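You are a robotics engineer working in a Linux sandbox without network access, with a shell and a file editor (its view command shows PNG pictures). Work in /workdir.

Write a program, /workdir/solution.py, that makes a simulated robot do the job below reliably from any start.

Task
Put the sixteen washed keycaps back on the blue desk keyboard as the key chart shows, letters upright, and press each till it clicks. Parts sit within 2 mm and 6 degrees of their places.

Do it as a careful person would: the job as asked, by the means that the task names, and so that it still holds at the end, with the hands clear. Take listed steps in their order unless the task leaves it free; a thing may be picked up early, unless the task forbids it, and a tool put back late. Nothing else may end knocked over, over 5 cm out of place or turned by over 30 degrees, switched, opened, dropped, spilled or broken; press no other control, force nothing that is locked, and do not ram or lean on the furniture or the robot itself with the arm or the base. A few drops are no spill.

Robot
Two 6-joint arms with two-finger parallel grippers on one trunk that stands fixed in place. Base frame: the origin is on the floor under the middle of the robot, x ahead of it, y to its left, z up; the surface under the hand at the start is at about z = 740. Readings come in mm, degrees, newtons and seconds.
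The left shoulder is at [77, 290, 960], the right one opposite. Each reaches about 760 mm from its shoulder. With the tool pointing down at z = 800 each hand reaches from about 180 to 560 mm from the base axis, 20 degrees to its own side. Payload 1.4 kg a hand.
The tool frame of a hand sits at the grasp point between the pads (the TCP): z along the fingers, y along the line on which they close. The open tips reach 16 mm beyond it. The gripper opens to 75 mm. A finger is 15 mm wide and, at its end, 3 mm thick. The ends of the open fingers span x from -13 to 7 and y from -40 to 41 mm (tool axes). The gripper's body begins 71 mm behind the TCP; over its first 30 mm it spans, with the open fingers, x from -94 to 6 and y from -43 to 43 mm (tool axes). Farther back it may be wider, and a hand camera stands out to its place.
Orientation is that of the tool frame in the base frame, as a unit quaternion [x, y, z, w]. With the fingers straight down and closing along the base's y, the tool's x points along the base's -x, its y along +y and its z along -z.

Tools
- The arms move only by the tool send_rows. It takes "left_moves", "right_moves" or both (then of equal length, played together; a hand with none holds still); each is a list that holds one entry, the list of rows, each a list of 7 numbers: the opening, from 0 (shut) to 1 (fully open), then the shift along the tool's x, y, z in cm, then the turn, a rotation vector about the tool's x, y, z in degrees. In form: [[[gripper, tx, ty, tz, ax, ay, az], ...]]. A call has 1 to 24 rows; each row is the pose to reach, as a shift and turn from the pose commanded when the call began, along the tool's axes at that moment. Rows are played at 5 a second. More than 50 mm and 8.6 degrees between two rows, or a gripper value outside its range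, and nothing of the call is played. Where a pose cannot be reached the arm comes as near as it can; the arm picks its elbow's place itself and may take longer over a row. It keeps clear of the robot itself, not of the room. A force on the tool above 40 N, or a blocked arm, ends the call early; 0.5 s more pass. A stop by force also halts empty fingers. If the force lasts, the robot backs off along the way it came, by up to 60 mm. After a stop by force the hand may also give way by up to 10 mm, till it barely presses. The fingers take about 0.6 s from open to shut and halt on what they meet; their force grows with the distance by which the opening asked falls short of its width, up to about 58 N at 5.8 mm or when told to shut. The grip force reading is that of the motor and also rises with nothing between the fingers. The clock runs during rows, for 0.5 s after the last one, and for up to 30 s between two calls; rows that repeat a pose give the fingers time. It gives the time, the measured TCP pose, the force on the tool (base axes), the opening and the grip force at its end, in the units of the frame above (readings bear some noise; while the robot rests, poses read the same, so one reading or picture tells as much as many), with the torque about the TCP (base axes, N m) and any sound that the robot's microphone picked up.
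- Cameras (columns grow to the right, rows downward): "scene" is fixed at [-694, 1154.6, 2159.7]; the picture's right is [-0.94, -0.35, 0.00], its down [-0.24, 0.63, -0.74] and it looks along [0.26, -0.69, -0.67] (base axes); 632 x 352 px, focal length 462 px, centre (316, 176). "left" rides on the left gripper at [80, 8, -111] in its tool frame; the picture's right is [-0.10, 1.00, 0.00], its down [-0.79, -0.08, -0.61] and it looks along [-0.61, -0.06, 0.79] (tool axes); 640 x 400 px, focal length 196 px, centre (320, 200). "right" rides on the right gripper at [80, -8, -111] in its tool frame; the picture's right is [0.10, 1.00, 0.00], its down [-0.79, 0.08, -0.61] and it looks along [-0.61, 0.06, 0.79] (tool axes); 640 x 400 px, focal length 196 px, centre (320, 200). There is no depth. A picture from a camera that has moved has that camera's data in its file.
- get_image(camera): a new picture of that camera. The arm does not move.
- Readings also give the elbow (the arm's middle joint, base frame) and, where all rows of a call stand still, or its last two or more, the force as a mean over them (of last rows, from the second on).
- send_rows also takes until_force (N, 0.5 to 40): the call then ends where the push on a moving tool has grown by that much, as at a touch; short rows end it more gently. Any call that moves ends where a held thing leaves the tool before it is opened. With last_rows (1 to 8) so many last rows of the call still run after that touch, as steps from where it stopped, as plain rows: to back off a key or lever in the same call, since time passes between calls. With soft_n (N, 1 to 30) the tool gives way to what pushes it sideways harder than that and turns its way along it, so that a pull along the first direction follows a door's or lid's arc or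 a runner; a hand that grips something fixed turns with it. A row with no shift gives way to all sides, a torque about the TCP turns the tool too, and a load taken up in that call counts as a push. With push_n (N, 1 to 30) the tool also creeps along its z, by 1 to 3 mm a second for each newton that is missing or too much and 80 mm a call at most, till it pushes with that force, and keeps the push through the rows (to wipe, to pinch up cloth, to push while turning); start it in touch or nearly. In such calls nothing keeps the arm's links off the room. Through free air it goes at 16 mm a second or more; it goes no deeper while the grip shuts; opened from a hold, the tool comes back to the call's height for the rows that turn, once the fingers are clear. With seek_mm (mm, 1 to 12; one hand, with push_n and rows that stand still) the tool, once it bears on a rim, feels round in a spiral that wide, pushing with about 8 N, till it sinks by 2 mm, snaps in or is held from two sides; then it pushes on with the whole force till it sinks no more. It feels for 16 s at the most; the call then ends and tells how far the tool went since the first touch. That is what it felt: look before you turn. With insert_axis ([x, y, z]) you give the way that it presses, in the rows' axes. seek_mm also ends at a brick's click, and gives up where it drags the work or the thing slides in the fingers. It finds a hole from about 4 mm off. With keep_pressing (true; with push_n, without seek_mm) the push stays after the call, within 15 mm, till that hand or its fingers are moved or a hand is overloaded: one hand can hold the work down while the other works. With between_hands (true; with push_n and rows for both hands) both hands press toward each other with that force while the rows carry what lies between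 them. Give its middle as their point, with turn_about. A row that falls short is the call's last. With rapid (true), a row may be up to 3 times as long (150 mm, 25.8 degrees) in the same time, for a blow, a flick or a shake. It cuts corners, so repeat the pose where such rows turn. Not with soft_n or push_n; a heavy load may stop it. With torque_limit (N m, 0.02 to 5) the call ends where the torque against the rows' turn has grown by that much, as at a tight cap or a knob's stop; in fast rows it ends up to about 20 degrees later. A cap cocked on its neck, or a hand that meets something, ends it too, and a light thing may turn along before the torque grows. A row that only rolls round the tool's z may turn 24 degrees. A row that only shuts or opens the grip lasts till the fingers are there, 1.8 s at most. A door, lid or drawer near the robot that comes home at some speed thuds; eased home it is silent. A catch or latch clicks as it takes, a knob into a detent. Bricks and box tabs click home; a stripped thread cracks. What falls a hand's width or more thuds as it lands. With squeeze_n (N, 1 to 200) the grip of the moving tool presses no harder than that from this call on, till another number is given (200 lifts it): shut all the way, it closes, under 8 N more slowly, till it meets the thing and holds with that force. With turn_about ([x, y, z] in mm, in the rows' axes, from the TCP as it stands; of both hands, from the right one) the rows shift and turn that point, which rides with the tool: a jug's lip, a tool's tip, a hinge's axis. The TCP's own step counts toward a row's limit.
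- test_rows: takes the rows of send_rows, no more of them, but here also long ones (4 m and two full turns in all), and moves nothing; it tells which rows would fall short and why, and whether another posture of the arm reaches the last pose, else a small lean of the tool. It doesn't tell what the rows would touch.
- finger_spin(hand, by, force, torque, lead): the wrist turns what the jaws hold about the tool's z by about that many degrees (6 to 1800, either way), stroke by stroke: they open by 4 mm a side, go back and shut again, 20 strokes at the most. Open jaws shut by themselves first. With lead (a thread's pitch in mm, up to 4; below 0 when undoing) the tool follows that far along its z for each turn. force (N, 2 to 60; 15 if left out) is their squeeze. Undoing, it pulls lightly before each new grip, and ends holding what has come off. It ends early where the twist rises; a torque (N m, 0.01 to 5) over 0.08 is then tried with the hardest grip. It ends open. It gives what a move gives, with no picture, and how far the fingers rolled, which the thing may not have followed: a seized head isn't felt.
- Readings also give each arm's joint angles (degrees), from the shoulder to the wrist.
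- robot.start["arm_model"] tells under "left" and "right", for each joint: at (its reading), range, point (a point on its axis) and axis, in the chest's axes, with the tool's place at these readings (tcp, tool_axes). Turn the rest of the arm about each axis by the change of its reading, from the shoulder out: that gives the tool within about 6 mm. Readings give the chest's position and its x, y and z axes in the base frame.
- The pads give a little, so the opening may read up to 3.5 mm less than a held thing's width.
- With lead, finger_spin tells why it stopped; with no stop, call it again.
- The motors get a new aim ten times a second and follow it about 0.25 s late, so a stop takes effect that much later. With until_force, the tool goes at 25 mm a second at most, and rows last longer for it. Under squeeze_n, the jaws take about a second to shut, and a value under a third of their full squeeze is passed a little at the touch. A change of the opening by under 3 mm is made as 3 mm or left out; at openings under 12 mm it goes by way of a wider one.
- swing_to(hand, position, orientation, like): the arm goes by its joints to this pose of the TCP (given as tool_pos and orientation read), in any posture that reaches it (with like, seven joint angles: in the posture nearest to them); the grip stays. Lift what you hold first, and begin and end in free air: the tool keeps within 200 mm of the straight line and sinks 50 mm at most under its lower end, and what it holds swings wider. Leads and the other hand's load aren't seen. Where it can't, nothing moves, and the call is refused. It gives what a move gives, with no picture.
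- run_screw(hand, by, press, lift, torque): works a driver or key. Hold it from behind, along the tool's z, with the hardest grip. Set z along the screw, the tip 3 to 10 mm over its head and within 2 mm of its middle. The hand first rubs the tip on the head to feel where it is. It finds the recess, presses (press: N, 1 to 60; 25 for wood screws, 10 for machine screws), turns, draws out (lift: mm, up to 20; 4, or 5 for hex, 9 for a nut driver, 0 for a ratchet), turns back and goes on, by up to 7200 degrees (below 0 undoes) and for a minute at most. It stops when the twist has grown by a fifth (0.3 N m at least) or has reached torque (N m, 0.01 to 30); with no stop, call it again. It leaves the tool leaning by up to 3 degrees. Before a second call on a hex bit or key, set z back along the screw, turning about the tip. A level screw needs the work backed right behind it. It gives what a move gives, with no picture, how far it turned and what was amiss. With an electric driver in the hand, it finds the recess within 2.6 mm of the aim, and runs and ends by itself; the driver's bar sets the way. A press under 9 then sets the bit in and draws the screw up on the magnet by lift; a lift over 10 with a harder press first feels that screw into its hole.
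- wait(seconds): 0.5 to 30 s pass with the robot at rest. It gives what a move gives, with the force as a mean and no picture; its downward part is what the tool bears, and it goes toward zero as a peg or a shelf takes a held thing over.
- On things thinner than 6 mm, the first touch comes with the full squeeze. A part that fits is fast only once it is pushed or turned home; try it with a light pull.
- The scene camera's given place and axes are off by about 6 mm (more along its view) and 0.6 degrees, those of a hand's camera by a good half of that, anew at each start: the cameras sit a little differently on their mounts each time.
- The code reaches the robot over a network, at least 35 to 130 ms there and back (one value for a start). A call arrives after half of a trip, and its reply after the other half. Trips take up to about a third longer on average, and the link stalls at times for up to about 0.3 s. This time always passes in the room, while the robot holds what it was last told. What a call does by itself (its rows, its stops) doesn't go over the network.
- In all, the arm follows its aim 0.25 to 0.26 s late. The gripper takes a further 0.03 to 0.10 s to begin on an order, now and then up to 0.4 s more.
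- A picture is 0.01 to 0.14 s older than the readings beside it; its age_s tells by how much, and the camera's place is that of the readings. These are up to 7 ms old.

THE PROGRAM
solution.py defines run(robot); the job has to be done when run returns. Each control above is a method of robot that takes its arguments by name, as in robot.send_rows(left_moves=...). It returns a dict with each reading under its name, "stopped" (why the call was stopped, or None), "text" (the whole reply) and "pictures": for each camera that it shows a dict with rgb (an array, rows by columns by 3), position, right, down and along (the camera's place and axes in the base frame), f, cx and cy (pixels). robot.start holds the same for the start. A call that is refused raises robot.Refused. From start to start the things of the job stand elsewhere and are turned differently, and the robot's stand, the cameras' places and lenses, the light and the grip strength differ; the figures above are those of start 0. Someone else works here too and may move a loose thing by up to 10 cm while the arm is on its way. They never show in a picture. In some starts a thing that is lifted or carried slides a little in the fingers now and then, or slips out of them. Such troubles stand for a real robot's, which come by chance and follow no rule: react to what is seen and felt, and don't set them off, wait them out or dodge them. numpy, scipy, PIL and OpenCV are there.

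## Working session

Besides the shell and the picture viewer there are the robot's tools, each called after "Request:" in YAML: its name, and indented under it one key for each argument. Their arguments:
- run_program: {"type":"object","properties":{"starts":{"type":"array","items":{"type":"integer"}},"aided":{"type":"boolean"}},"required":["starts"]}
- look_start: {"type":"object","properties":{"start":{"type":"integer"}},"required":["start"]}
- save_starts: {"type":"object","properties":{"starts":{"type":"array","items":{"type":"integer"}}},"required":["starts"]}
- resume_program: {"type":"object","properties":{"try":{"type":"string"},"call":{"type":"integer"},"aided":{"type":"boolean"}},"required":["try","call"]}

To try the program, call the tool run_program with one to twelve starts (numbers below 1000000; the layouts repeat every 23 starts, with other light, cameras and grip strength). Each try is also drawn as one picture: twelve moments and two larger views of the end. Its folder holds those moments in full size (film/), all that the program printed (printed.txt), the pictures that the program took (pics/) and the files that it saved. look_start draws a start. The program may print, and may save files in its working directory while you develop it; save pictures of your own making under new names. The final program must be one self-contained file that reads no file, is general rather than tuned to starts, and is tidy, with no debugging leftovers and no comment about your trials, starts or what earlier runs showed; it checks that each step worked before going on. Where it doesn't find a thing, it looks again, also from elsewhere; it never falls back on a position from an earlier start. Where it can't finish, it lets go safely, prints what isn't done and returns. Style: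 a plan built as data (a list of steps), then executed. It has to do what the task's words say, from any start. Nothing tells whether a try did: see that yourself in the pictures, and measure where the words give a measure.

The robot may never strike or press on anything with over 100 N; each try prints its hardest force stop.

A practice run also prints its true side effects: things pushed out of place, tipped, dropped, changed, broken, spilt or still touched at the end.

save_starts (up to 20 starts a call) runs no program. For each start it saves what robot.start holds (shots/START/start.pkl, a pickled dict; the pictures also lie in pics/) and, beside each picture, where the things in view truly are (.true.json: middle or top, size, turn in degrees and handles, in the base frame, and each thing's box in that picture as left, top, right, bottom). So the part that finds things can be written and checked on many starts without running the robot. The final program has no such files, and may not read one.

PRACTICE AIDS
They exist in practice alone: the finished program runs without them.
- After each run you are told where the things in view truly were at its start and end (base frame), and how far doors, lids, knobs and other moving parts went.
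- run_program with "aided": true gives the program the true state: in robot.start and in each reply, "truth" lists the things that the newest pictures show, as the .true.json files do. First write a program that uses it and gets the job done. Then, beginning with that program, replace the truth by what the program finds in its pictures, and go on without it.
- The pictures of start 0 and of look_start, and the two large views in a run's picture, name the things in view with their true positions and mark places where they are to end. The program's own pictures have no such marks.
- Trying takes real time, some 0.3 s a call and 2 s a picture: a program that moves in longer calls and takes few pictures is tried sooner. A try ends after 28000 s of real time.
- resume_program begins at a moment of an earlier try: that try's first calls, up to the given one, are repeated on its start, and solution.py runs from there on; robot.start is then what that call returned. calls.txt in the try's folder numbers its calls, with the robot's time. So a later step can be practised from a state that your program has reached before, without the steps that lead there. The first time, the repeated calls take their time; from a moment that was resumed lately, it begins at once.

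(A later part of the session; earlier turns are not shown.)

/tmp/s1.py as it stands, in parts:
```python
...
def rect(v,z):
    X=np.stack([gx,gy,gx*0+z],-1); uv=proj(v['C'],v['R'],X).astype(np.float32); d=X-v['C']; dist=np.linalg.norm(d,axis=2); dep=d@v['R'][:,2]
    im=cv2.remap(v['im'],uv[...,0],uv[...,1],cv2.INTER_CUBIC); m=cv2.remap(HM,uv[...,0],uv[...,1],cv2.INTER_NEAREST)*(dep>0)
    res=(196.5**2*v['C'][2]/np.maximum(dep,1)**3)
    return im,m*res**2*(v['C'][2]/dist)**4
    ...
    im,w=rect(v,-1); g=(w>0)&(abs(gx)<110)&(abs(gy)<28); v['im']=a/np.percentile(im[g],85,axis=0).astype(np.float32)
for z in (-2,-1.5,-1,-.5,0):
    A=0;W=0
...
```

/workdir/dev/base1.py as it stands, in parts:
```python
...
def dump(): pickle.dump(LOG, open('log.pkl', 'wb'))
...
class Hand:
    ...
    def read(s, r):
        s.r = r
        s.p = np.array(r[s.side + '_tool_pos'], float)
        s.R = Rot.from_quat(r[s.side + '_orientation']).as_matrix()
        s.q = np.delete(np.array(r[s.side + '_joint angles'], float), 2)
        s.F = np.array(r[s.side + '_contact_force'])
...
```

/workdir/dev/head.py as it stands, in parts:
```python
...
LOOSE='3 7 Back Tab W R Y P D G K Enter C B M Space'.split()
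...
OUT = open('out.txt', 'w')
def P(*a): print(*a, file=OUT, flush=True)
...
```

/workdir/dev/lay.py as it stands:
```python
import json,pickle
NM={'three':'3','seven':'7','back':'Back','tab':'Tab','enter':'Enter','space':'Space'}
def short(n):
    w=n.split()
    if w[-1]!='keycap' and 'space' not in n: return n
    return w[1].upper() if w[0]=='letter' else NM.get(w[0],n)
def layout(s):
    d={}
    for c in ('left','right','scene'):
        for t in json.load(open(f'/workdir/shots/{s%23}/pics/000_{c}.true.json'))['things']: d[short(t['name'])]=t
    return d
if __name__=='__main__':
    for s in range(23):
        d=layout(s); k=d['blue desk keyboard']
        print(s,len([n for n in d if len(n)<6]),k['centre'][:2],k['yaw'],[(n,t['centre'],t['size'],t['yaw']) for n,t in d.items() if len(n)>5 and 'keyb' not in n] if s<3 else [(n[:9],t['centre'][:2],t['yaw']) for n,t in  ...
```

View /workdir/v/a.png

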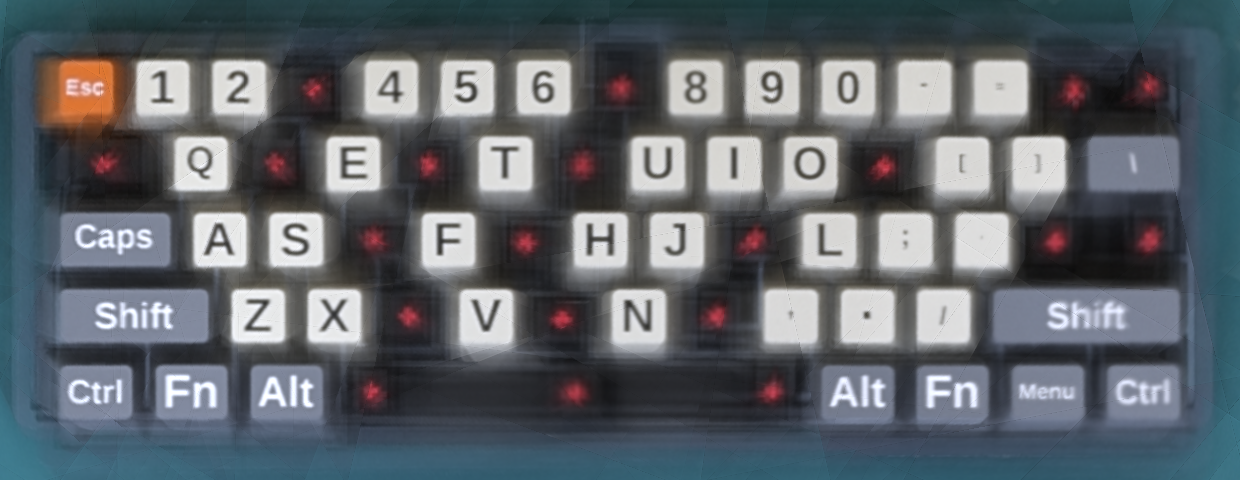

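```bash
mkdir -p /workdir/src; cd /workdir/src; cat > p1_base.py <<'E'
"""Put the sixteen washed keycaps back on the keyboard and press each till it clicks.

The hand cameras find the keyboard and read the loose caps. A Kalman filter learns from every
picture how far each arm truly lies from its readings. Each cap is gripped by two side faces,
carried low to its stem and pushed down till it clicks.

Units are mm, degrees and newtons; a pose is a 4 x 4 matrix. A hand's pose is that of its tip, the
middle of the fingers' ends. A cap's frame lies in its open base, x along the legend and z up.
"""
import base64
import itertools
import math
from collections import namedtuple

import cv2
import numpy as np
from scipy.ndimage import map_coordinates
from scipy.spatial.transform import Rotation
from scipy.special import ndtr

# ---------------------------------------------------------------- the keyboard and its caps

TABLE = 740.0
KEY_TOPS = 766.0
KEY_PITCH = 19.05
BOARD_HALF = (149.0, 54.0)
CAP_HEIGHT = 11.0
CAP_TAPER = 2.5

CHART = (
    "Esc 1 2 3 4 5 6 7 8 9 0 - = Back:2",
    "Tab:1.5 Q W E R T Y U I O P [ ] \\:1.5",
    "Caps:1.75 A S D F G H J K L ; ' Enter:2.25",
    "Shift:2.25 Z X C V B N M , . / RShift:2.75",
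    "Ctrl:1.25 Fn:1.25 Alt:1.25 Space:6.25 RAlt:1.25 RFn:1.25 Menu:1.25 RCtrl:1.25",
)
WASHED = "Space Tab Back Enter W R Y P D G K C B M 3 7".split()

# All legends as they lie on the keyboard: a one-bit PNG of SHEET_SCALE pixels a millimetre.
SHEET_SCALE = 3
SHEET_PNG = """
@SHEET@
"""

Key = namedtuple("Key", "name x y half colour legend")


def read_chart():
    """Each key's place on the keyboard, half length, colour and legend."""
    png = np.frombuffer(base64.b64decode(SHEET_PNG), np.uint8)
    sheet = cv2.imdecode(png, cv2.IMREAD_GRAYSCALE).astype(np.float32) / 255
    sheet = cv2.GaussianBlur(sheet, (0, 0), 0.45 * SHEET_SCALE)
    keys = {}
    for row, line in enumerate(CHART):
        left = -7.5
        for word in line.split():
            name, _, units = word.partition(":")
            units = float(units or 1)
            x, y = (left + units / 2) * KEY_PITCH, (2 - row) * KEY_PITCH
            half = (units * KEY_PITCH - 1.05) / 2
            colour = "orange" if name in ("Esc", "Enter") else "cream" if units in (1, 6.25) else "grey"
            size = (2 * round(SHEET_SCALE * min(half - 3.5, 12.5)) + 1, 11 * SHEET_SCALE)
            centre = ((sheet.shape[1] - 1) / 2 + x * SHEET_SCALE, (sheet.shape[0] - 1) / 2 - y * SHEET_SCALE)
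            legend = None if name == "Space" else cv2.getRectSubPix(sheet, size, centre)
            keys[name] = Key(name, x, y, half, colour, legend)
            left += units
    return keys


KEYS = read_chart()


class Trouble(Exception):
    """A step did not work."""


# ---------------------------------------------------------------- geometry

def nudge(v):
    """The pose of a shift v[:3] and a rotation vector v[3:]."""
    T = np.eye(4)
    T[:3, :3] = cv2.Rodrigues(np.radians(v[3:]))[0]
    T[:3, 3] = v[:3]
    return T


def shift(x=0.0, y=0.0, z=0.0):
    T = np.eye(4)
    T[:3, 3] = x, y, z
    return T


def turn(axis, angle):
    i, j = {"x": (1, 2), "y": (2, 0), "z": (0, 1)}[axis]
    c, s = math.cos(math.radians(angle)), math.sin(math.radians(angle))
    T = np.eye(4)
    T[i, i], T[i, j], T[j, i], T[j, j] = c, -s, s, c
    return T


def level(x, y, z, yaw):
    return shift(x, y, z) @ turn("z", yaw)


def inverse(T):
    U = np.eye(4)
    U[:3, :3] = T[:3, :3].T
    U[:3, 3] = -T[:3, 3] @ T[:3, :3]
    return U


def apply(T, points):
    return np.asarray(points, float) @ T[:3, :3].T + T[:3, 3]


def between(A, B):
    """The shift and rotation vector that lead from pose A to pose B, in A's axes."""
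    T = inverse(A) @ B
    return np.r_[T[:3, 3], np.degrees(cv2.Rodrigues(T[:3, :3])[0].ravel())]


def heading(T):
    return math.degrees(math.atan2(T[1, 0], T[0, 0]))


def length(v):
    return float(np.linalg.norm(v))


def box(xs, ys, zs):
    return np.array(list(itertools.product(xs, ys, zs)), float)


def cap_corners(key, margin=0.0):
    """The four corners of the cap's base, then those of its top."""
    ring = np.array([(-1, -1), (1, -1), (1, 1), (-1, 1)])
    base = np.array([key.half, 9.0]) + margin
    return np.r_[np.c_[ring * base, np.zeros(4)], np.c_[ring * (base - CAP_TAPER), np.full(4, CAP_HEIGHT)]]


def jacobian(function, x, step):
    value = function(x)
    columns = [(function(x + d) - value) / d.sum() for d in np.eye(len(x)) * step]
    return value, np.array(columns).T


def robust_fit(residuals, spread, rounds=8):
    """The parameters, expected within `spread` of zero, that make the residuals small.

    The residuals are in units of their noise; large ones count less. Also gives their mean cost.
    """
    spread = np.asarray(spread, float)
    x = np.zeros(len(spread))
    for _ in range(rounds):
        r, J = jacobian(residuals, x, 0.03)
        weighted = J.T / (1 + (r / 2) ** 2)
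        step = np.linalg.solve(weighted @ J + np.diag(spread ** -2), weighted @ r + x / spread ** 2)
        x -= step / max(1.0, np.abs(step[:3]).max() / 8)
        if np.abs(step).max() < 0.03:
            break
    return x, float(np.log1p((residuals(x) / 2) ** 2).mean())


# ---------------------------------------------------------------- the arms' kinematics

SIDES = {"left": 1, "right": -1}
DOWN = turn("y", 180)
TCP_TO_TIP = shift(2, 0, 16)
WRIST_TO_TIP = shift(44, 0, 166.3) @ TCP_TO_TIP
SHOULDER = {side: np.array([60.0, 300.0 * sign, 960.0]) for side, sign in SIDES.items()}
SHOULDER_OFFSET, UPPER_ARM, FOREARM, WRIST = 20.0, 264.0, math.hypot(245, 60), 74.0
STRAIGHT_ELBOW = math.degrees(math.atan2(60, 245))
JOINT_LOW = np.array([-148, -88, STRAIGHT_ELBOW, -88, 2, -118])
JOINT_HIGH = np.array([173, 118, 175, 88, 178, 118])


def link_angles(q):
    """Upper arm and forearm from straight up, the wrist from straight down, in radians."""
    return math.radians(q[1]), math.radians(q[1] + q[2] - STRAIGHT_ELBOW), math.radians(q[1] + q[2] + q[3] - 180)


def forward(side, q):
    """The tip's pose at these six joint angles."""
    sign = SIDES[side]
    upper, fore, wrist = link_angles(q)
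    out = SHOULDER_OFFSET + UPPER_ARM * math.sin(upper) + FOREARM * math.sin(fore) - WRIST * math.sin(wrist)
    up = UPPER_ARM * math.cos(upper) + FOREARM * math.cos(fore) - WRIST * math.cos(wrist)
    return (level(*SHOULDER[side], -sign * q[0]) @ shift(out, 0, up) @ turn("y", math.degrees(wrist))
            @ turn("x", sign * (q[4] - 90)) @ turn("z", sign * q[5]) @ DOWN @ WRIST_TO_TIP)


def backward(side, T):
    """The joint angles for this pose of the tip; out of reach, the elbow comes out straight."""
    sign = SIDES[side]
    x, y, z = T[:3, 3] - T[:3, :3] @ WRIST_TO_TIP[:3, 3] - SHOULDER[side]
    swing = math.degrees(math.atan2(y, x))
    M = turn("z", -swing) @ T @ DOWN
    wrist = math.atan2(M[0, 2], M[2, 2])
    out = math.hypot(x, y) - SHOULDER_OFFSET + WRIST * math.sin(wrist)
    up = z + WRIST * math.cos(wrist)
    cosine = (out ** 2 + up ** 2 - UPPER_ARM ** 2 - FOREARM ** 2) / (2 * UPPER_ARM * FOREARM)
    bend = math.acos(max(-1.0, min(1.0, cosine)))
    upper = math.degrees(math.atan2(out, up) - math.atan2(FOREARM * math.sin(bend), UPPER_ARM + FOREARM * math.cos(bend)))
    elbow = math.degrees(bend) + STRAIGHT_ELBOW
    return np.array([-sign * swing, upper, elbow, math.degrees(wrist) + 180 - upper - elbow,
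                     90 - sign * math.degrees(math.asin(max(-1.0, min(1.0, M[1, 2])))),
                     sign * math.degrees(math.atan2(M[1, 0], M[1, 1]))])


def joint_room(q):
    """Degrees to the nearest limit of a joint."""
    return float(min((q - JOINT_LOW).min(), (JOINT_HIGH - q).min()))


# ---------------------------------------------------------------- where arms and things truly are

class Estimate:
    """A Kalman filter over both arms' errors and the places of the keyboard and the caps.

    An arm's errors are its joints' offsets, their sag, a shift of its base, a shift of its hand, and
    a remainder that holds only near the present posture. A thing has x, y and a turn about z.
    """

    ARM_SPREAD = np.array([2, 2, 2, 2, 2, 2] + [1, 1, 1] + [6, 6, 6, 0.2, 0.2, 0.2]
                          + [1, 1, 1, 0.4, 0.4, 0.4] + [0.8, 0.8, 0.8, 0.15, 0.15, 0.15])
    REMAINDER = slice(21, 27)

    def __init__(self):
        sizes = dict.fromkeys(SIDES, len(self.ARM_SPREAD)) | dict.fromkeys(["keyboard", *WASHED], 3)
        ends = np.cumsum(list(sizes.values()))
        self.index = {name: np.arange(end - size, end) for (name, size), end in zip(sizes.items(), ends)}
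        self.x = np.zeros(ends[-1])
        self.P = np.diag(np.r_[self.ARM_SPREAD, self.ARM_SPREAD, np.ones(3 + 3 * len(WASHED))] ** 2)
        self.placed = {}
        self.posture = {}

    @staticmethod
    def joint_errors(q, errors):
        upper, fore, wrist = map(math.sin, link_angles(q))
        return errors[:6] + np.r_[0, errors[6:9] * (upper + fore - 1.2, fore - 0.8, -2 * wrist), 0, 0]

    def tip(self, side, q, errors=None):
        """Where the tip truly is at these joint readings."""
        e = self.x[self.index[side]] if errors is None else errors
        return nudge(e[9:15]) @ forward(side, q + self.joint_errors(q, e)) @ nudge(e[15:21] + e[self.REMAINDER])

    def joints(self, side, T):
        """The joint readings at which the tip truly is at this pose."""
        e = self.x[self.index[side]]
        q = backward(side, inverse(nudge(e[9:15])) @ T @ inverse(nudge(e[15:21] + e[self.REMAINDER])))
        return q - self.joint_errors(q - e[:6], e)

    def pose(self, name, offset=None):
        x, y, yaw = self.x[self.index[name]] if offset is None else offset
        T = turn("z", yaw) @ self.placed[name]
        T[:3, 3] = self.placed[name][:3, 3] + (x, y, 0)
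        return T

    def put(self, name, T, spread=30.0):
        """Forget where the thing was; it is now at about this pose."""
        i = self.index[name]
        self.placed[name] = T
        self.x[i] = self.P[i, :] = self.P[:, i] = 0
        self.loosen(name, spread)

    def loosen(self, name, spread):
        i = self.index[name]
        self.P[i, i] += np.array([1, 1, 0.25]) * spread ** 2

    def moved(self, side, q):
        """The remainder of an arm's error fades as its posture changes."""
        keep = 0.98 * math.exp(-length(q - self.posture.get(side, q)) / 40)
        i = self.index[side][self.REMAINDER]
        self.x[i] *= keep
        self.P[i, :] *= keep
        self.P[:, i] *= keep
        self.P[i, i] += (1 - keep ** 2) * self.ARM_SPREAD[self.REMAINDER] ** 2
        self.posture[side] = q

    def update(self, index, residuals, gate=math.inf):
        """Take in residuals, in units of their noise, unless they surprise by more than `gate`."""
        before = x = self.x[index]
        for _ in range(4):
            r, J = jacobian(residuals, x, 0.01)
            innovation = J @ (x - before) - r
            cross = self.P[:, index] @ J.T
            S = J @ cross[index] + np.eye(len(r))
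            weights = np.linalg.solve(S, innovation)
            x = before + cross[index] @ weights
        if (x - before) @ J.T @ weights > gate:
            return False
        self.x += cross @ weights
        self.P -= cross @ np.linalg.solve(S, cross.T)
        self.P = (self.P + self.P.T) / 2
        return True

    def see(self, picture, name, points, pixels, noise):
        """Take in that these points of a thing show at these pixels; it may have been moved."""
        def residuals(x):
            camera = self.tip(picture.side, picture.q, x[:-3]) @ picture.mount
            return (picture.project(inverse(camera) @ self.pose(name, x[-3:]), points) - pixels).ravel() / noise

        index = np.r_[self.index[picture.side], self.index[name]]
        if self.update(index, residuals, gate=30):
            return True
        self.put(name, self.pose(name))
        return self.update(index, residuals, gate=60)

E
cat > p2_vision.py <<'E'

# ---------------------------------------------------------------- pictures

# A finger's end and a generous hull of the whole finger, in the tip's axes with y from its pad.
FINGER_END = np.array([(5, 0, 0), (5, 2.6, 0), (-6, 0, 0), (-6, 2.6, 0),
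                       (5, 0, -20), (5, 6.3, -20), (-20, 0, -20), (-20, 6.3, -20)], float)
FINGER_HULL = np.r_[FINGER_END, box((5, -70), (0, 32), (-75,))]
GRIPPER_IN_PICTURE = np.array([(220, 272), (440, 255), (448, 345), (410, 400), (245, 400), (220, 350)])
CAP_FACES = ((4, 5, 6, 7), (0, 1, 5, 4), (1, 2, 6, 5), (2, 3, 7, 6), (3, 0, 4, 7), (3, 2, 1, 0))


def cover(corners, pixels, blur):
    """How much of each pixel the convex hull of the corners covers."""
    a = corners[cv2.convexHull(corners.astype(np.float32), returnPoints=False)[:, 0]]
    edges = np.roll(a, -1, 0) - a
    normals = np.c_[-edges[:, 1], edges[:, 0]] / np.maximum(np.linalg.norm(edges, axis=1), 1e-9)[:, None]
    return ndtr((pixels @ normals.T - (a * normals).sum(1)) / blur).prod(1)


class Picture:
    """A hand camera's picture with the posture and the opening at which it was taken."""

    def __init__(self, data, side, q, opening, mount):
        self.side, self.q, self.opening, self.mount = side, q, opening, mount
        self.f, self.centre = data["f"], np.array([data["cx"], data["cy"]]) - 0.5
        self.rgb = np.asarray(data["rgb"], np.float32)
        self.grey = cv2.cvtColor(self.rgb, cv2.COLOR_RGB2GRAY)
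        red, cyan = self.rgb[..., 0], self.rgb[..., 1:].mean(2)
        table = (red < 0.7 * cyan) & (cyan > 25)
        table_red = np.median(red[table] / cyan[table]) if table.any() else 0.45
        self.table_level = float(np.median(cyan[table])) if table.any() else 70.0
        self.warmth = red - np.float32(table_red) * cyan  # nil on the table, in light or shade

    def project(self, T, points):
        """The pixels of points given in a frame whose pose in the camera's frame is T."""
        p = apply(T, points)
        return p[..., :2] / np.maximum(p[..., 2:], 1.0) * self.f + self.centre

    def homography(self, T):
        """From x, y in the frame T to pixels."""
        K = np.array([[self.f, 0, self.centre[0]], [0, self.f, self.centre[1]], [0, 0, 1]])
        return K @ T[:3, [0, 1, 3]]

    def on_plane(self, T, pixels):
        """Where pixels lie in the x, y plane of the frame T."""
        p = np.c_[pixels, np.ones(len(pixels))] @ np.linalg.inv(self.homography(T)).T
        return p[:, :2] / np.maximum(p[:, 2:], 1e-6)

    def rectify(self, image, T, half, scale):
        """The x, y plane of the frame T as seen from above, to `half` from its origin."""
        w, h = (2 * round(extent * scale) + 1 for extent in half)
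        grid = np.array([[1, 0, (1 - w) / 2], [0, -1, (h - 1) / 2], [0, 0, scale]])
        return cv2.warpPerspective(image, self.homography(T) @ grid, (w, h),
                                   flags=cv2.INTER_CUBIC | cv2.WARP_INVERSE_MAP)

    def sharpness(self, T):
        """Pixels a millimetre at the origin of T, in the direction in which there are fewest."""
        p = self.project(T, [(0, 0, 0), (1, 0, 0), (0, 1, 0)])
        return np.linalg.svd(p[1:] - p[0], compute_uv=False)[1] if T[2, 3] > 20 else 0.0

    def finger(self, shape, sign, mount=None):
        points = (shape + (0, self.opening / 2, 0)) * (1, sign, 1)
        return self.project(inverse(self.mount if mount is None else mount), points)

    def outline(self, T, corners):
        """A mask of the convex hull of these corners."""
        mask = np.zeros(self.grey.shape, np.uint8)
        if apply(T, corners)[:, 2].max() > 20:
            hull = cv2.convexHull(np.clip(self.project(T, corners) * 8, -1e6, 1e6).round().astype(np.int32))
            cv2.fillConvexPoly(mask, hull, 1, shift=3)
        return mask

    def open_view(self, margin=2):
        """A mask of the pixels that the hand does not hide."""
        hand = np.zeros(self.grey.shape, np.uint8)
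        cv2.fillConvexPoly(hand, GRIPPER_IN_PICTURE, 1)
        for shape, sign in itertools.product((FINGER_END, FINGER_HULL[4:]), (1, -1)):
            cv2.fillConvexPoly(hand, cv2.convexHull(self.finger(shape, sign).round().astype(np.int32)), 1)
        hand[[0, -1], :] = hand[:, [0, -1]] = 1
        return 1 - grow(hand, margin)


def grow(mask, pixels):
    return cv2.dilate(mask, cv2.getStructuringElement(cv2.MORPH_ELLIPSE, (2 * pixels + 1,) * 2))


def pixels_of(mask):
    v, u = np.nonzero(mask)
    return np.c_[u, v]


def fit_mount(pictures):
    """The camera's pose at the tip, from the fingers' outlines against the table, or None."""
    def misfit(picture, sign, pixels, values, mount, blur):
        finger = cover(picture.finger(FINGER_END, sign, mount), pixels, blur)
        layers = np.c_[finger, (1 - finger)[:, None] * np.c_[np.ones(len(pixels)), pixels - pixels.mean(0)]]
        return (values - layers @ np.linalg.lstsq(layers, values, rcond=None)[0]) / 0.05

    def window(picture, sign, mount):
        u, v = picture.finger(FINGER_END, sign, mount)[:2].mean(0).round().astype(int)
        red, cyan = picture.rgb[..., 0], picture.rgb[..., 1:].mean(2)
        grey = np.median(cyan[330:390, 290:350]) / np.median(red[330:390, 290:350])
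        pixels = box(range(u - 12, u + 13), range(v - 8, v + 15), (0,))[:, :2].astype(int)
        values = (cyan - grey * red)[pixels[:, 1], pixels[:, 0]]  # nil on the grey fingers
        return picture, sign, pixels, values / max(np.percentile(values, 70), 5.0)

    mount = pictures[0].mount
    fingers = list(itertools.product(pictures, (1, -1)))
    for blur, worst in ((3.0, math.inf), (1.4, 0.3), (1.4, 0.25)):
        windows = [window(picture, sign, mount) for picture, sign in fingers]
        x, _ = robust_fit(lambda x: np.concatenate([misfit(*w, shift(*x) @ mount, blur) for w in windows]), [5] * 3)
        mount = shift(*x) @ mount
        fingers = [w[:2] for w in windows if np.log1p((misfit(*w, mount, 1.4) / 2) ** 2).mean() < worst]
        places = [sign * picture.opening / 2 for picture, sign in fingers]
        if len(places) < 4 or np.ptp(places) < 55:
            return None
    return mount


# ---------------------------------------------------------------- seeing the keyboard

def keyboard_guesses(picture, camera, missing):
    """Poses at which a rough drawing of the keyboard matches the picture, best first."""
    scale, half = 0.25, (480, 480)
    drawing = np.zeros((141, 329), np.float32)
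    drawing[16:125, 15:314] = 0.15
    for key in KEYS.values():
        if key.name not in missing:
            u, v = round(164 + key.x), round(70 - key.y)
            drawing[v - 8:v + 9, u - int(key.half) + 1:u + int(key.half)] = 0.4 if key.colour == "grey" else 1.0
    drawing = cv2.resize(cv2.GaussianBlur(drawing, (0, 0), 4), None, fx=scale, fy=scale, interpolation=cv2.INTER_AREA)
    warmth = cv2.GaussianBlur(picture.warmth * picture.open_view(), (0, 0), 1.5) / picture.table_level
    found = []
    for yaw in range(0, 360, 4):
        frame = level(400, 0, KEY_TOPS, yaw)
        view = picture.rectify(warmth, inverse(camera) @ frame, half, scale)
        noise = np.indices(view.shape).sum(0) % 2 * np.float32(0.1)  # keeps blank regions from matching
        _, score, _, (u, v) = cv2.minMaxLoc(cv2.matchTemplate(view + noise, drawing, cv2.TM_CCOEFF_NORMED))
        x, y = (np.array([u, v]) + (np.array(drawing.shape) - view.shape)[::-1] / 2) / scale
        found.append((score, frame @ shift(x, -y)))
    guesses = []
    for score, T in sorted(found, key=lambda f: -f[0]):
        if score > 0.45 and all(length(between(T, other)) > 25 for other in guesses):
            guesses.append(T)
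    return guesses[:4]


def match_legend(view, key):
    """How well the key's legend matches within a rectified view, and how far from its middle."""
    legend = -key.legend if key.colour == "cream" else key.legend
    scores = cv2.matchTemplate(view, legend, cv2.TM_CCOEFF_NORMED)
    _, best, _, (u, v) = cv2.minMaxLoc(scores)
    if not (0 < u < scores.shape[1] - 1 and 0 < v < scores.shape[0] - 1):
        return 0.0, np.zeros(2)

    def peak(a, b, c):
        return (a - c) / min(2 * (a - 2 * b + c), -1e-6)

    x = u + peak(*scores[v, u - 1:u + 2]) - (scores.shape[1] - 1) / 2
    y = v + peak(*scores[v - 1:v + 2, u]) - (scores.shape[0] - 1) / 2
    return best, np.array([x, -y]) / SHEET_SCALE


def find_legend(picture, top, key, reach):
    """Look for the legend within `reach` of the middle of the frame `top`."""
    half = np.array(key.legend.shape[::-1]) // 2 / SHEET_SCALE + reach
    return match_legend(picture.rectify(picture.grey, top, half, SHEET_SCALE), key)


def locate_keyboard(picture, T, missing, hidden, reach):
    """Match the keys' legends near the keyboard's pose T in the camera's frame.

    Gives the keys' middles and their pixels, or None.
    """
    visible = 1 - grow(1 - picture.open_view(), 6) & 1 - hidden
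    for reach, slack in ((reach, 0.25 * reach), (3.5, 0.8), (2.0, 0.5)):
        points, found = [], []
        for key in KEYS.values():
            top = T @ shift(key.x, key.y)
            u, v = picture.project(top, (0, 0, 0)).round().astype(int)
            if (key.legend is None or key.name in missing or not (0 <= u < visible.shape[1] and 0 <= v < visible.shape[0])
                    or not visible[v, u] or picture.sharpness(top) < 0.55):
                continue
            score, offset = find_legend(picture, top, key, reach)
            if score > 0.7:
                points.append((key.x, key.y, 0))
                found.append((key.x + offset[0], key.y + offset[1], 0))
        if len(points) < 5:
            return None
        points, found = np.array(points), np.array(found)
        _, agree = cv2.estimateAffine2D(points[:, :2].copy(), found[:, :2].copy(), ransacReprojThreshold=slack)
        agree = agree.ravel() > 0
        if agree.sum() < max(5, 0.3 * len(points)):
            return None
        points, pixels = points[agree], picture.project(T, found[agree])
        x, _ = robust_fit(lambda x: (picture.project(T @ nudge(x), points) - pixels).ravel() / 0.25, [20] * 3 + [3] * 3)
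        T = T @ nudge(x)
    good = np.linalg.norm(picture.project(T, points) - pixels, axis=1) < 0.6
    return (points[good], pixels[good]) if good.sum() >= 5 else None


# ---------------------------------------------------------------- seeing the caps

def cap_layers(picture, key, T, pixels, legend):
    """What share of each pixel the background, each visible face and the print of a cap have."""
    corners, eye = cap_corners(key), inverse(T)[:3, 3]
    uv = picture.project(T, corners)
    faces = np.zeros((len(pixels), 8))
    for i, face in enumerate(CAP_FACES):
        a, b, c = corners[list(face[:3])]
        if np.cross(b - a, c - b) @ (eye - a) > 0:
            faces[:, i] = cover(uv[list(face)], pixels, 0.9)
    whole = cover(uv, pixels, 0.9)
    faces *= (whole / np.maximum(faces.sum(1), 1e-9))[:, None]
    if eye[2] > CAP_HEIGHT and key.legend is not None:
        x, y = picture.on_plane(T @ shift(z=CAP_HEIGHT), pixels).T * SHEET_SCALE
        if legend:
            h, w = key.legend.shape
            faces[:, 6] = map_coordinates(key.legend, [(h - 1) / 2 - y, (w - 1) / 2 + x], order=1)
        else:
            faces[:, 6] = ndtr(key.half - 5.5 - np.abs(x) / SHEET_SCALE) * ndtr(3.5 - np.abs(y) / SHEET_SCALE)
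    elif eye[2] < 0:
        faces[:, 6] = cover(picture.project(T, cap_corners(key, -1.3)[:4]), pixels, 0.9)
    faces[:, 7] = 1 - whole
    return faces


def fit_cap(picture, key, T, mask, spread, legend=True, rounds=8, image=None):
    """Fit a cap's shape to the masked pixels, from its pose T in the camera's frame.

    `spread` says how far it may shift along and turn about its own axes. Gives pose and cost.
    """
    pixels = pixels_of(mask)
    if len(pixels) < 20:
        return T, math.inf
    values = (picture.warmth if image is None else image)[pixels[:, 1], pixels[:, 0]].astype(float)
    brightest = max(np.percentile(values, 90), 10.0)
    values /= brightest
    usual = np.array([1, 0.6, 0.6, 0.6, 0.6, 0.6, 0, 0])
    trust = np.diag([0.5, 2, 2, 2, 2, 2, 0.1, 300])
    noise = math.hypot(0.06, 2.5 / brightest)
    free = np.flatnonzero(spread)

    def pose(x):
        v = np.zeros(6)
        v[free] = x
        return T @ nudge(v)

    def residuals(x):
        layers = cap_layers(picture, key, pose(x), pixels, legend)
        shades = np.linalg.solve(layers.T @ layers + trust, layers.T @ values + trust @ usual)
        return (values - layers @ shades) / noise

    x, cost = robust_fit(residuals, np.asarray(spread)[free], rounds)
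    return pose(x), cost


def read_cap(picture, T, keys):
    """Which of these keys an upright cap is and how it is turned: (score, key, pose), best first."""
    readings = []
    for key in keys:
        for yaw in range(0, 360, 90 if key.half < 10 else 180):
            pose = T @ turn("z", yaw)
            readings.append((find_legend(picture, pose @ shift(z=CAP_HEIGHT), key, 1.3)[0], key, pose))
    return sorted(readings, key=lambda r: -r[0])

E
cd /workdir; cat > dev/load.py <<'E'
import base64,os,sys,pickle,glob,json
def source(parts):
    s=''.join(open(f'/workdir/src/{p}').read() for p in parts)
    b=base64.b64encode(open('/workdir/dev/sheet.png','rb').read()).decode()
    return s.replace('@SHEET@','\n'.join(b[i:i+116] for i in range(0,len(b),116)))
PARTS=sorted(p for p in os.listdir('/workdir/src') if p.startswith('p') and p.endswith('.py'))
E
cat > /tmp/s2.py <<'E'
exec(open('/tmp/s1.py').read().split('for z in')[0])
A=0;W=0
for v in V:
    im,w=rect(v,-1.45); A=A+im*w[...,None];W=W+w
A=(A/np.maximum(W,1e-9)[...,None]).astype(np.float32); G=A.mean(2)
def tosheet(G,S,names,sheet):
    H,Wd=sheet.shape
    for n in names:
        x,y,w=KEYS[n]; half=(w*19.05-1.05)/2; hx=min(half-3.4,12.4)
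        u,v=np.meshgrid(np.arange(Wd),np.arange(H)); X=(u-(Wd-1)/2)/3; Y=((H-1)/2-v)/3; m=(abs(X-x)<hx)&(abs(Y-y)<5.2)
        val=G(n,X[m]-x,Y[m]-y); bg=np.percentile(val,80 if (w==1 and n!='Esc') else 30); d=(bg-val) if (w==1 and n!='Esc') else val-bg
        sheet[m]=255*(d>0.52*np.percentile(d,99.5))
from scipy.ndimage import map_coordinates
sheet=np.zeros((289,859),np.uint8)
tosheet(lambda n,x,y:map_coordinates(G,[(60-(y+KEYS[n][1]))*4-.5,(x+KEYS[n][0]+155)*4-.5],order=1),4,[n for n in KEYS if n not in LOOSE],sheet)
cv2.imwrite('dev/sheet.png',sheet,[cv2.IMWRITE_PNG_BILEVEL,1,cv2.IMWRITE_PNG_COMPRESSION,9]); print(os.path.getsize('dev/sheet.png'))
# outline centres
off=[]
for n in '12456890QETUIOASFHJLZXVN':
    x,y,w=KEYS[n]; t=np.arange(-9,9,.05)
    def edges(p):
        d=np.gradient(cv2.GaussianBlur(p[None],(0,0),3)[0]); a=t[:80][d[:80].argmax()]; b=t[-80:][d[-80:].argmin()]; return (a+b)/2,b-a
    f=lambda X,Y:map_coordinates(G,[(60-(Y+y))*4-.5,(X+x+155)*4-.5],order=3)
    off.append((*edges((f(t,t*0+5.2)+f(t,t*0-5.2))),*edges(f(t*0+5.2,t)+f(t*0-5.2,t))))
print(np.median(off,0),np.std(off,0))
E
python3 /tmp/s2.py; cp dev/sheet.png v/a.png
```

```text
2324
[-0.02 13.4  -0.07 13.65] [0.07 0.18 0.21 0.41]
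```

View /workdir/v/a.png

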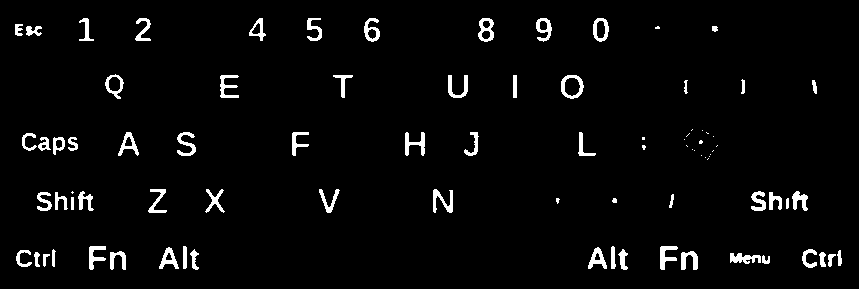

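```bash
cd /workdir/src; cat > p3_scene.py <<'E'

# ---------------------------------------------------------------- what the pictures have shown

WORK_AREA = ((150, 740), (-470, 470))
BOARD_BOX = box((-BOARD_HALF[0], BOARD_HALF[0]), (-BOARD_HALF[1], BOARD_HALF[1]), (TABLE - KEY_TOPS, -8))
KEYS_BOX = box((-141, 141), (-46, 46), (0,))
ON_TABLE = (3, 3, 3, 0, 0, 20)

Blob = namedtuple("Blob", "place size mask")


class Scene:
    """The keyboard, the caps that lie on the table, and spots where something unread lies."""

    def __init__(self):
        self.estimate = Estimate()
        self.has_keyboard = False
        self.seated = set()
        self.lying = set()
        self.unread = []

    def pose(self, name):
        return self.estimate.pose(name)

    def slot(self, key):
        """The cap's pose when it is home."""
        return self.pose("keyboard") @ shift(key.x, key.y, -CAP_HEIGHT)

    def camera(self, picture):
        return self.estimate.tip(picture.side, picture.q) @ picture.mount

    def in_camera(self, picture, T):
        return inverse(self.camera(picture)) @ T

    def see_keyboard(self, picture, search=False, hidden=0):
        """Fix the keyboard from its legends; with `search`, wherever in the picture it may be."""
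        missing = set(WASHED) - self.seated

        def guesses():
            if self.has_keyboard:
                yield self.pose("keyboard"), False
            if search:
                yield from ((T, True) for T in keyboard_guesses(picture, self.camera(picture), missing))

        for T, anew in guesses():
            match = locate_keyboard(picture, self.in_camera(picture, T), missing, hidden, 12 if anew else 8)
            if match and (not anew or len(match[0]) >= 10):
                if anew:
                    self.estimate.put("keyboard", T)
                self.has_keyboard = self.estimate.see(picture, "keyboard", *match, 0.3)
                return self.has_keyboard
        return False

    def table_view(self, picture):
        """A mask of the pixels that neither the hand nor the keyboard hides."""
        view = picture.open_view()
        if self.has_keyboard:
            view &= 1 - grow(picture.outline(self.in_camera(picture, self.pose("keyboard")), np.r_[BOARD_BOX, KEYS_BOX]), 2)
        return view

    def blobs(self, picture):
        """Patches of a cap's size that are not of the table's colour."""
        view = self.table_view(picture)
        warm = (cv2.GaussianBlur(picture.warmth, (0, 0), 0.8) > 0.17 * picture.table_level).astype(np.uint8) & view
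        count, labels, stats, _ = cv2.connectedComponentsWithStats(warm)
        plane = self.in_camera(picture, shift(z=TABLE + CAP_HEIGHT / 2))
        for i in range(1, count):
            if not 15 < stats[i, cv2.CC_STAT_AREA] < 9000:
                continue
            mask = (labels == i).astype(np.uint8)
            place, sides, _ = cv2.minAreaRect(picture.on_plane(plane, pixels_of(mask)).astype(np.float32))
            if 9 < min(sides) < 55 and max(sides) < 150 and all(a < p < b for p, (a, b) in zip(place, WORK_AREA)):
                yield Blob(np.array(place), max(sides), grow(mask, 4) & view & (1 - grow(warm - mask, 1)))

    def fit_blob(self, picture, blob, key, rest, turns):
        """Fit the cap, resting on the table as `rest` says, to the blob: cost and pose in the camera."""
        def start(yaw):
            T = turn("z", yaw) @ rest
            T[:2, 3] = blob.place - T[:2, 2] * CAP_HEIGHT / 2
            return self.in_camera(picture, T)

        spread = np.r_[3, 3, 3, 20 * (np.abs(rest[2, :3]) > 0.5)]
        starts = sorted((fit_cap(picture, key, start(yaw), blob.mask, spread, False, 0) for yaw in turns), key=lambda f: f[1])
        T, cost = fit_cap(picture, key, starts[0][0], blob.mask, spread, False)
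        return cost, T

    def read_blob(self, picture, blob):
        """The upright cap that this blob is and its pose in the camera, or None."""
        fits = []
        for half in {KEYS[name].half for name in WASHED}:
            keys = [KEYS[name] for name in WASHED if KEYS[name].half == half]
            if -4 < blob.size - 2 * half < 16:
                turns = range(0, 90, 15) if half < 10 else range(0, 180, 10 if half < 30 else 4)
                fits.append((*self.fit_blob(picture, blob, keys[0], shift(z=TABLE), turns), keys))
        for cost, T, keys in sorted(fits, key=lambda f: f[0]):
            if cost > 0.5:
                break
            if keys[0].legend is None:
                return keys[0], T
            (best, key, T), (second, _, _) = read_cap(picture, T, keys)[:2]
            if best > 0.75 and 1 - second > 1.5 * (1 - best):
                return key, T
        return None

    def see_cap(self, picture, key, T, mask):
        """Fix a cap on the table, given its rough pose in the camera."""
        seen = self.camera(picture) @ T
        if key.name in self.lying and key.legend is None and seen[:3, 0] @ self.pose(key.name)[:3, 0] < 0:
            T, seen = T @ turn("z", 180), seen @ turn("z", 180)
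        if key.name not in self.lying or length(between(self.pose(key.name), seen)) > 20:
            self.estimate.put(key.name, level(*seen[:2, 3], TABLE, heading(seen)))
        T, _ = fit_cap(picture, key, T, mask, ON_TABLE)
        corners = cap_corners(key)[:4]
        self.lying.add(key.name)
        return self.estimate.see(picture, key.name, corners, picture.project(T, corners), 0.5)

    def see_table(self, picture, near=None):
        """Read the caps that show well enough, note the other blobs, and give the names read."""
        names = set()
        for blob in self.blobs(picture):
            if near is not None and length(blob.place - near) > 45:
                continue
            sharp = picture.sharpness(self.in_camera(picture, shift(*blob.place, TABLE + CAP_HEIGHT))) > 0.7
            reading = self.read_blob(picture, blob) if sharp else None
            if reading and reading[0].name not in self.seated and self.see_cap(picture, *reading, blob.mask):
                names.add(reading[0].name)
            elif all(length(blob.place - spot) > 20 for spot in self.unread):
                self.unread.append(blob.place)
        self.unread = [spot for spot in self.unread
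                       if all(length(spot - self.pose(name)[:2, 3]) > 18 for name in self.lying)]
        return names

E
cd /workdir; cat > dev/off.py <<'E'
exec(open('/workdir/dev/load.py').read())
exec(source(PARTS))
np.set_printoptions(precision=2, suppress=True, linewidth=200)
exec(open('/workdir/dev/lay.py').read().split("if __name__")[0])
def campose(j):
    T=np.eye(4); T[:3,:3]=Rotation.from_matrix(np.array([j['right'],j['down'],j['along']]).T).as_matrix(); T[:3,3]=j['position']; return T
def tippose(r,side):
    T=np.eye(4); T[:3,:3]=Rotation.from_quat(r[side+'_orientation']).as_matrix(); T[:3,3]=r[side+'_tool_pos']; return T@TCP_TO_TIP
def given_mount(s,side):
    st=pickle.load(open(f'/workdir/shots/{s}/start.pkl','rb')); return inverse(tippose(st,side))@campose(st['pictures'][side])
def loadpic(f,side,given,mount,opening):
    j=json.load(open(f[:-4]+'.json')); j['rgb']=cv2.imread(f)[:,:,::-1]
    return Picture(j,side,backward(side,campose(j)@inverse(given)),opening,mount)
E
cat > /tmp/t1.py <<'E'
exec(open('/workdir/dev/off.py').read())
import time
M={}
for s in (3,7,15):
  for side in SIDES:
    g=given_mount(s,side); fs=sorted(glob.glob(f'runs/014_start{s}/pics/0*_{side}.png'))[1:4]
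    t=time.time(); m=fit_mount([loadpic(f,side,g,g,w) for f,w in zip(fs,(74.9,45,23.05))]); M[s,side]=m; print(s,side,m[:3,3]+(2,0,16),time.time()-t)
pickle.dump(M,open('/tmp/M.pkl','wb'))
for s in (3,7,12,17):
    sc=Scene(); L=layout(s); print('start',s,L['blue desk keyboard']['centre'],L['blue desk keyboard']['yaw']); out=[]
    for f in sorted(glob.glob(f'runs/005_start{s}/pics/*t.png')):
        side='left' if 'left' in f else 'right'; g=given_mount(s,side); p=loadpic(f,side,g,M.get((s,side),g),75 if '000_' in f else 18.7)
        sc.estimate.moved(side,p.q); t=time.time(); before=sc.has_keyboard and sc.in_camera(p,sc.pose('keyboard'))
        ok=sc.see_keyboard(p,search=not sc.has_keyboard or f[-13:-10]<'030'); 
        if ok and before is not False:
            d=between(inverse(before)@inverse(p.mount),inverse(sc.in_camera(p,sc.pose('keyboard')))@inverse(p.mount)); out.append('%s %.1f/%.2f'%(side[0],length(d[:3]),length(d[3:])))
        else: out.append(side[0]+str(ok)[0])
    print(' | '.join(out)); print(sc.pose('keyboard')[:2,3],heading(sc.pose('keyboard'))); print(sc.estimate.x[:21]); print(sc.estimate.x[27:48])
E
python3 /tmp/t1.py
```

```text
3 left [  82.12    5.77 -115.31] 0.2068331241607666
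3 right [  80.56   -8.98 -110.48] 0.1881730556488037
7 left [  86.19    8.64 -111.11] 0.193589448928833
7 right [  82.24  -11.09 -112.95] 0.20319771766662598
15 left [  84.35    5.14 -110.03] 0.2012639045715332
15 right [  83.19   -5.68 -110.22] 0.2010500431060791
start 3 [417.0, 1.0, 753.0] -90.0Traceback (most recent call last):
  File "/tmp/t1.py", line 14, in <module>
    ok=sc.see_keyboard(p,search=not sc.has_keyboard or f[-13:-10]<'030');
  File "<string>", line 645, in see_keyboard
  File "<string>", line 643, in guesses
  File "<string>", line 472, in keyboard_guesses
cv2.error: OpenCV(4.12.0) /io/opencv/modules/imgproc/src/templmatch.cpp:1168: error: (-215:Assertion failed) (depth == CV_8U || depth == CV_32F) && type == _templ.type() && _img.dims() <= 2 in function 'matchTemplate'
```

```bash
cd /workdir; sed -i 's/noise = np.indices(view.shape).sum(0) % 2 \* np.float32(0.1)/noise = np.float32(np.indices(view.shape).sum(0) % 2 * 0.1)/' src/p2_vision.py; python3 /tmp/t1.py | tail -n +7
```

```text
start 3 [417.0, 1.0, 753.0] -90.0
lF | rF | lT | l 6.4/0.72 | l 2.6/0.42 | l 2.1/0.16 | l 1.6/0.13 | l 3.0/0.26 | l 2.2/0.07 | l 2.0/0.15 | l 1.4/0.26 | l 1.5/0.20 | l 1.6/0.07 | l 1.3/0.21 | l 1.2/0.05 | l 0.8/0.10 | l 0.8/0.15 | l 1.6/0.22 | l 1.4/0.09 | l 1.0/0.11
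[411.37   5.33] -88.56935119925855
[-0.27 -0.5   0.31  1.28  2.53  2.36  0.43  0.06  0.09 -0.   -0.44 -4.44  0.15 -0.32  0.   -0.05 -0.35 -0.69  0.19  0.01 -0.07]
[0. 0. 0. 0. 0. 0. 0. 0. 0. 0. 0. 0. 0. 0. 0. 0. 0. 0. 0. 0. 0.]
start 7 [416.0, 27.0, 753.0] -91.0
lF | rF | lT | l 7.5/0.96 | l 3.0/0.60 | l 2.6/0.25 | l 1.3/0.26 | l 1.2/0.25 | l 1.2/0.22 | l 1.9/0.15 | l 2.2/0.21 | l 1.1/0.08 | l 1.2/0.04 | l 1.4/0.08 | l 1.4/0.22 | l 1.0/0.16 | l 1.6/0.28 | l 0.5/0.18 | l 1.0/0.09 | l 2.2/0.32 | l 1.3/0.14 | l 1.4/0.21 | l 0.7/0.12 | l 1.0/0.06 | l 1.0/0.19 | l 0.7/0.10 | lF | lF | lF | l 1.5/0.10 | l 1.3/0.11 | lF | l 1.1/0.11 | l 0.6/0.14 | lF | lF | l 1.7/0.17 | l 0.6/0.03 | lF | lF | rF | rF | rF | rF | rF | rF | rF | rF | rF | rF | rF | rF | rF | rF | rF | rF | rF | rF | rF | rF | rF | rF | rF | rF | rF | rF | rF | rF | rF | rF | rF | rF | rF | rF | rF | rF
[399.36  22.08] -90.98856681667716
[-0.39 -0.33  0.65  1.15 -0.6   1.85  0.68 -0.51  0.05  0.5   0.16 -5.42  0.32 -0.74 -0.01 -0.29 -0.37 -0.21 -0.33  0.1  -0.03]
[0. 0. 0. 0. 0. 0. 0. 0. 0. 0. 0. 0. 0. 0. 0. 0. 0. 0. 0. 0. 0.]
start 12 [422.0, -50.0, 753.0] -90.0
lF | rF | lF | lT | l 2.1/0.29 | l 4.8/0.20 | l 6.7/0.55 | l 0.3/0.20 | l 2.4/0.28
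[428.04 -53.39] -90.09543876661021
[ 0.76 -1.05  0.45 -2.39  1.43  2.21  0.64 -0.05  0.07 -0.55  0.43  1.1   0.02 -0.12 -0.01  3.28 -0.69 -1.41  0.05 -0.02 -0.02]
[0. 0. 0. 0. 0. 0. 0. 0. 0. 0. 0. 0. 0. 0. 0. 0. 0. 0. 0. 0. 0.]
start 17 [419.0, 31.0, 753.0] -89.0
lF | rF | lT | l 5.3/0.17 | l 1.6/0.35 | l 2.7/0.37 | l 1.3/0.11 | l 2.6/0.44 | l 2.0/0.26 | l 0.6/0.22 | l 3.0/0.27 | l 0.5/0.24 | l 0.7/0.18 | l 2.3/0.21 | l 1.3/0.19 | l 1.5/0.26 | l 2.4/0.24 | l 2.3/0.19 | l 1.8/0.25 | l 1.8/0.22 | l 0.9/0.13 | l 0.8/0.15 | l 1.7/0.18 | l 0.4/0.11 | l 2.1/0.20 | l 2.8/0.18 | lF | l 0.9/0.15 | l 1.2/0.16 | l 0.8/0.15 | lF | lF | l 2.3/0.37 | l 1.1/0.23 | lF | l 2.2/0.14 | l 1.3/0.18 | l 2.4/0.16 | l 0.9/0.07 | lF | l 0.9/0.03
[406.4  46.5] -85.91649620349192
[-2.87  0.11 -0.1   3.06  0.33  2.54  0.9  -0.4  -0.01  0.41 -1.14 -9.19  0.03 -1.03  0.03 -1.33 -0.43 -0.23 -0.07  0.07 -0.05]
[0. 0. 0. 0. 0. 0. 0. 0. 0. 0. 0. 0. 0. 0. 0. 0. 0. 0. 0. 0. 0.]
```

```bash
cd /workdir; python3 - <<'E'
import re
p='src/p1_base.py'; s=open(p).read()
a=s.index('    def see(self, picture'); 
s=s[:a]+'''    def see(self, picture, name, rough, points, pixels, noise):
        """Take in that these points of a thing show at these pixels.

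        If that cannot be where the thing was, it has been moved to about the pose `rough`.
        """
        def residuals(x):
            camera = self.tip(picture.side, picture.q, x[:-3]) @ picture.mount
            return (picture.project(inverse(camera) @ self.pose(name, x[-3:]), points) - pixels).ravel() / noise

        index = np.r_[self.index[picture.side], self.index[name]]
        if name in self.placed:
            change = between(self.pose(name), rough)
            if length(change[:3]) < 70 and length(change[3:]) < 20 and self.update(index, residuals, gate=30):
                return True
        self.put(name, rough)
        return self.update(index, residuals, gate=60)

'''
open(p,'w').write(s)
p='src/p3_scene.py'; s=open(p).read()
s=s.replace('''                if anew:
                    self.estimate.put("keyboard", T)
                self.has_keyboard = self.estimate.see(picture, "keyboard", *match, 0.3)
''','''                self.has_keyboard = self.estimate.see(picture, "keyboard", T, *match, 0.3)
''')
s=s.replace('''        if key.name not in self.lying or length(between(self.pose(key.name), seen)) > 20:
            self.estimate.put(key.name, level(*seen[:2, 3], TABLE, heading(seen)))
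''','')
s=s.replace('''        return self.estimate.see(picture, key.name, corners, picture.project(T, corners), 0.5)''','''        rough = level(*seen[:2, 3], TABLE, heading(seen))
        return self.estimate.see(picture, key.name, rough, corners, picture.project(T, corners), 0.5)''')
open(p,'w').write(s)
E
cat > /tmp/t2.py <<'E'
exec(open('/workdir/dev/off.py').read())
import time
M=pickle.load(open('/tmp/M.pkl','rb')); OUT=[]
for s in (3,7,12,17):
    sc=Scene(); L=layout(s); k=L['blue desk keyboard']; KT=level(*k['centre'][:2],766,k['yaw'])
    for f in sorted(glob.glob(f'runs/005_start{s}/pics/*t.png'))[2:]:
        side='left' if 'left' in f else 'right'; g=given_mount(s,side); p=loadpic(f,side,g,M.get((s,side),g),18.7)
        sc.estimate.moved(side,p.q)
        ok=sc.see_keyboard(p) or sc.see_keyboard(p,True)
        if not sc.has_keyboard: continue
        W=sc.pose('keyboard')@inverse(KT)
        for b in sc.blobs(p):
            for n in WASHED:
                if n not in L: continue
                T0=W@level(*L[n]['centre'][:2],740,L[n]['yaw'])
                if length(T0[:2,3]-b.place)>14: continue
                sh=p.sharpness(sc.in_camera(p,T0@shift(z=11)))
                if sh<0.8: continue
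                t=time.time(); c,T=sc.fit_blob(p,b,KEYS[n],shift(z=740),[heading(T0)]); S=sc.camera(p)@T
                OUT.append(dict(s=s,f=f,n=n,c=c,sh=sh,kb=ok,dz=S[2,3]-740,dyaw=between(T0,S)[5],size=b.size,t=time.time()-t,top=p.rectify(p.grey,T@shift(z=11),(20,9),3)))
pickle.dump(OUT,open('/tmp/tops.pkl','wb'))
for n in WASHED:
    o=[x for x in OUT if x['n']==n]
    if o: print(n,len(o),*['%s %.2f+-%.2f'%(k,np.median([x[k] for x in o]),np.std([x[k] for x in o])) for k in ('c','dz','dyaw','size','t')],'maxc %.2f'%max(x['c'] for x in o))
rows=[]
for n in WASHED[1:]:
    o=sorted([x for x in OUT if x['n']==n],key=lambda x:-x['sh'])[:9]; r=[x['top']/np.percentile(x['top'],99)*240 for x in o]; r+=[r[0]*0]*(9-len(r)); rows.append(np.hstack(r))
cv2.imwrite('v/a.png',np.clip(np.vstack(rows),0,255).astype(np.uint8))
E
python3 /tmp/t2.py
```

```text
Tab 18 c 0.25+-0.06 dz 1.28+-1.91 dyaw -0.40+-0.91 size 28.43+-1.84 t 0.05+-0.01 maxc 0.42
Back 8 c 0.32+-0.15 dz -0.42+-1.27 dyaw -0.60+-0.54 size 38.92+-2.89 t 0.04+-0.01 maxc 0.72
Enter 13 c 0.15+-0.19 dz 1.39+-1.40 dyaw 0.06+-0.41 size 46.57+-7.72 t 0.06+-0.02 maxc 0.86
W 11 c 0.23+-0.17 dz 1.51+-6.44 dyaw 0.45+-0.66 size 23.56+-2.81 t 0.04+-0.01 maxc 0.78
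R 22 c 0.25+-0.04 dz 2.80+-1.37 dyaw 0.25+-0.71 size 22.67+-2.31 t 0.04+-0.01 maxc 0.32
Y 15 c 0.24+-0.15 dz 2.56+-6.40 dyaw -0.28+-0.90 size 23.92+-2.76 t 0.04+-0.01 maxc 0.77
P 18 c 0.23+-0.16 dz 2.84+-2.49 dyaw 0.99+-3.31 size 25.80+-2.82 t 0.04+-0.01 maxc 0.79
D 21 c 0.24+-0.19 dz 2.60+-1.39 dyaw 0.02+-1.58 size 24.69+-2.17 t 0.03+-0.01 maxc 1.12
G 22 c 0.23+-0.16 dz 2.46+-1.87 dyaw 0.63+-3.25 size 26.29+-3.15 t 0.04+-0.01 maxc 0.93
K 20 c 0.23+-0.14 dz 5.02+-2.47 dyaw -0.16+-1.38 size 25.16+-2.30 t 0.05+-0.01 maxc 0.84
C 20 c 0.26+-0.07 dz 3.75+-1.83 dyaw 0.10+-0.98 size 25.78+-3.66 t 0.04+-0.01 maxc 0.46
B 22 c 0.27+-0.06 dz 3.54+-2.74 dyaw -0.40+-0.70 size 24.89+-3.69 t 0.04+-0.01 maxc 0.41
M 12 c 0.28+-0.05 dz 1.84+-1.58 dyaw -0.22+-0.51 size 23.21+-3.15 t 0.03+-0.01 maxc 0.33
3 6 c 0.19+-0.05 dz 3.91+-1.80 dyaw 0.05+-1.56 size 27.18+-4.09 t 0.05+-0.01 maxc 0.26
7 34 c 0.20+-0.12 dz 3.17+-3.10 dyaw -0.11+-1.89 size 24.39+-3.88 t 0.04+-0.01 maxc 0.72
```

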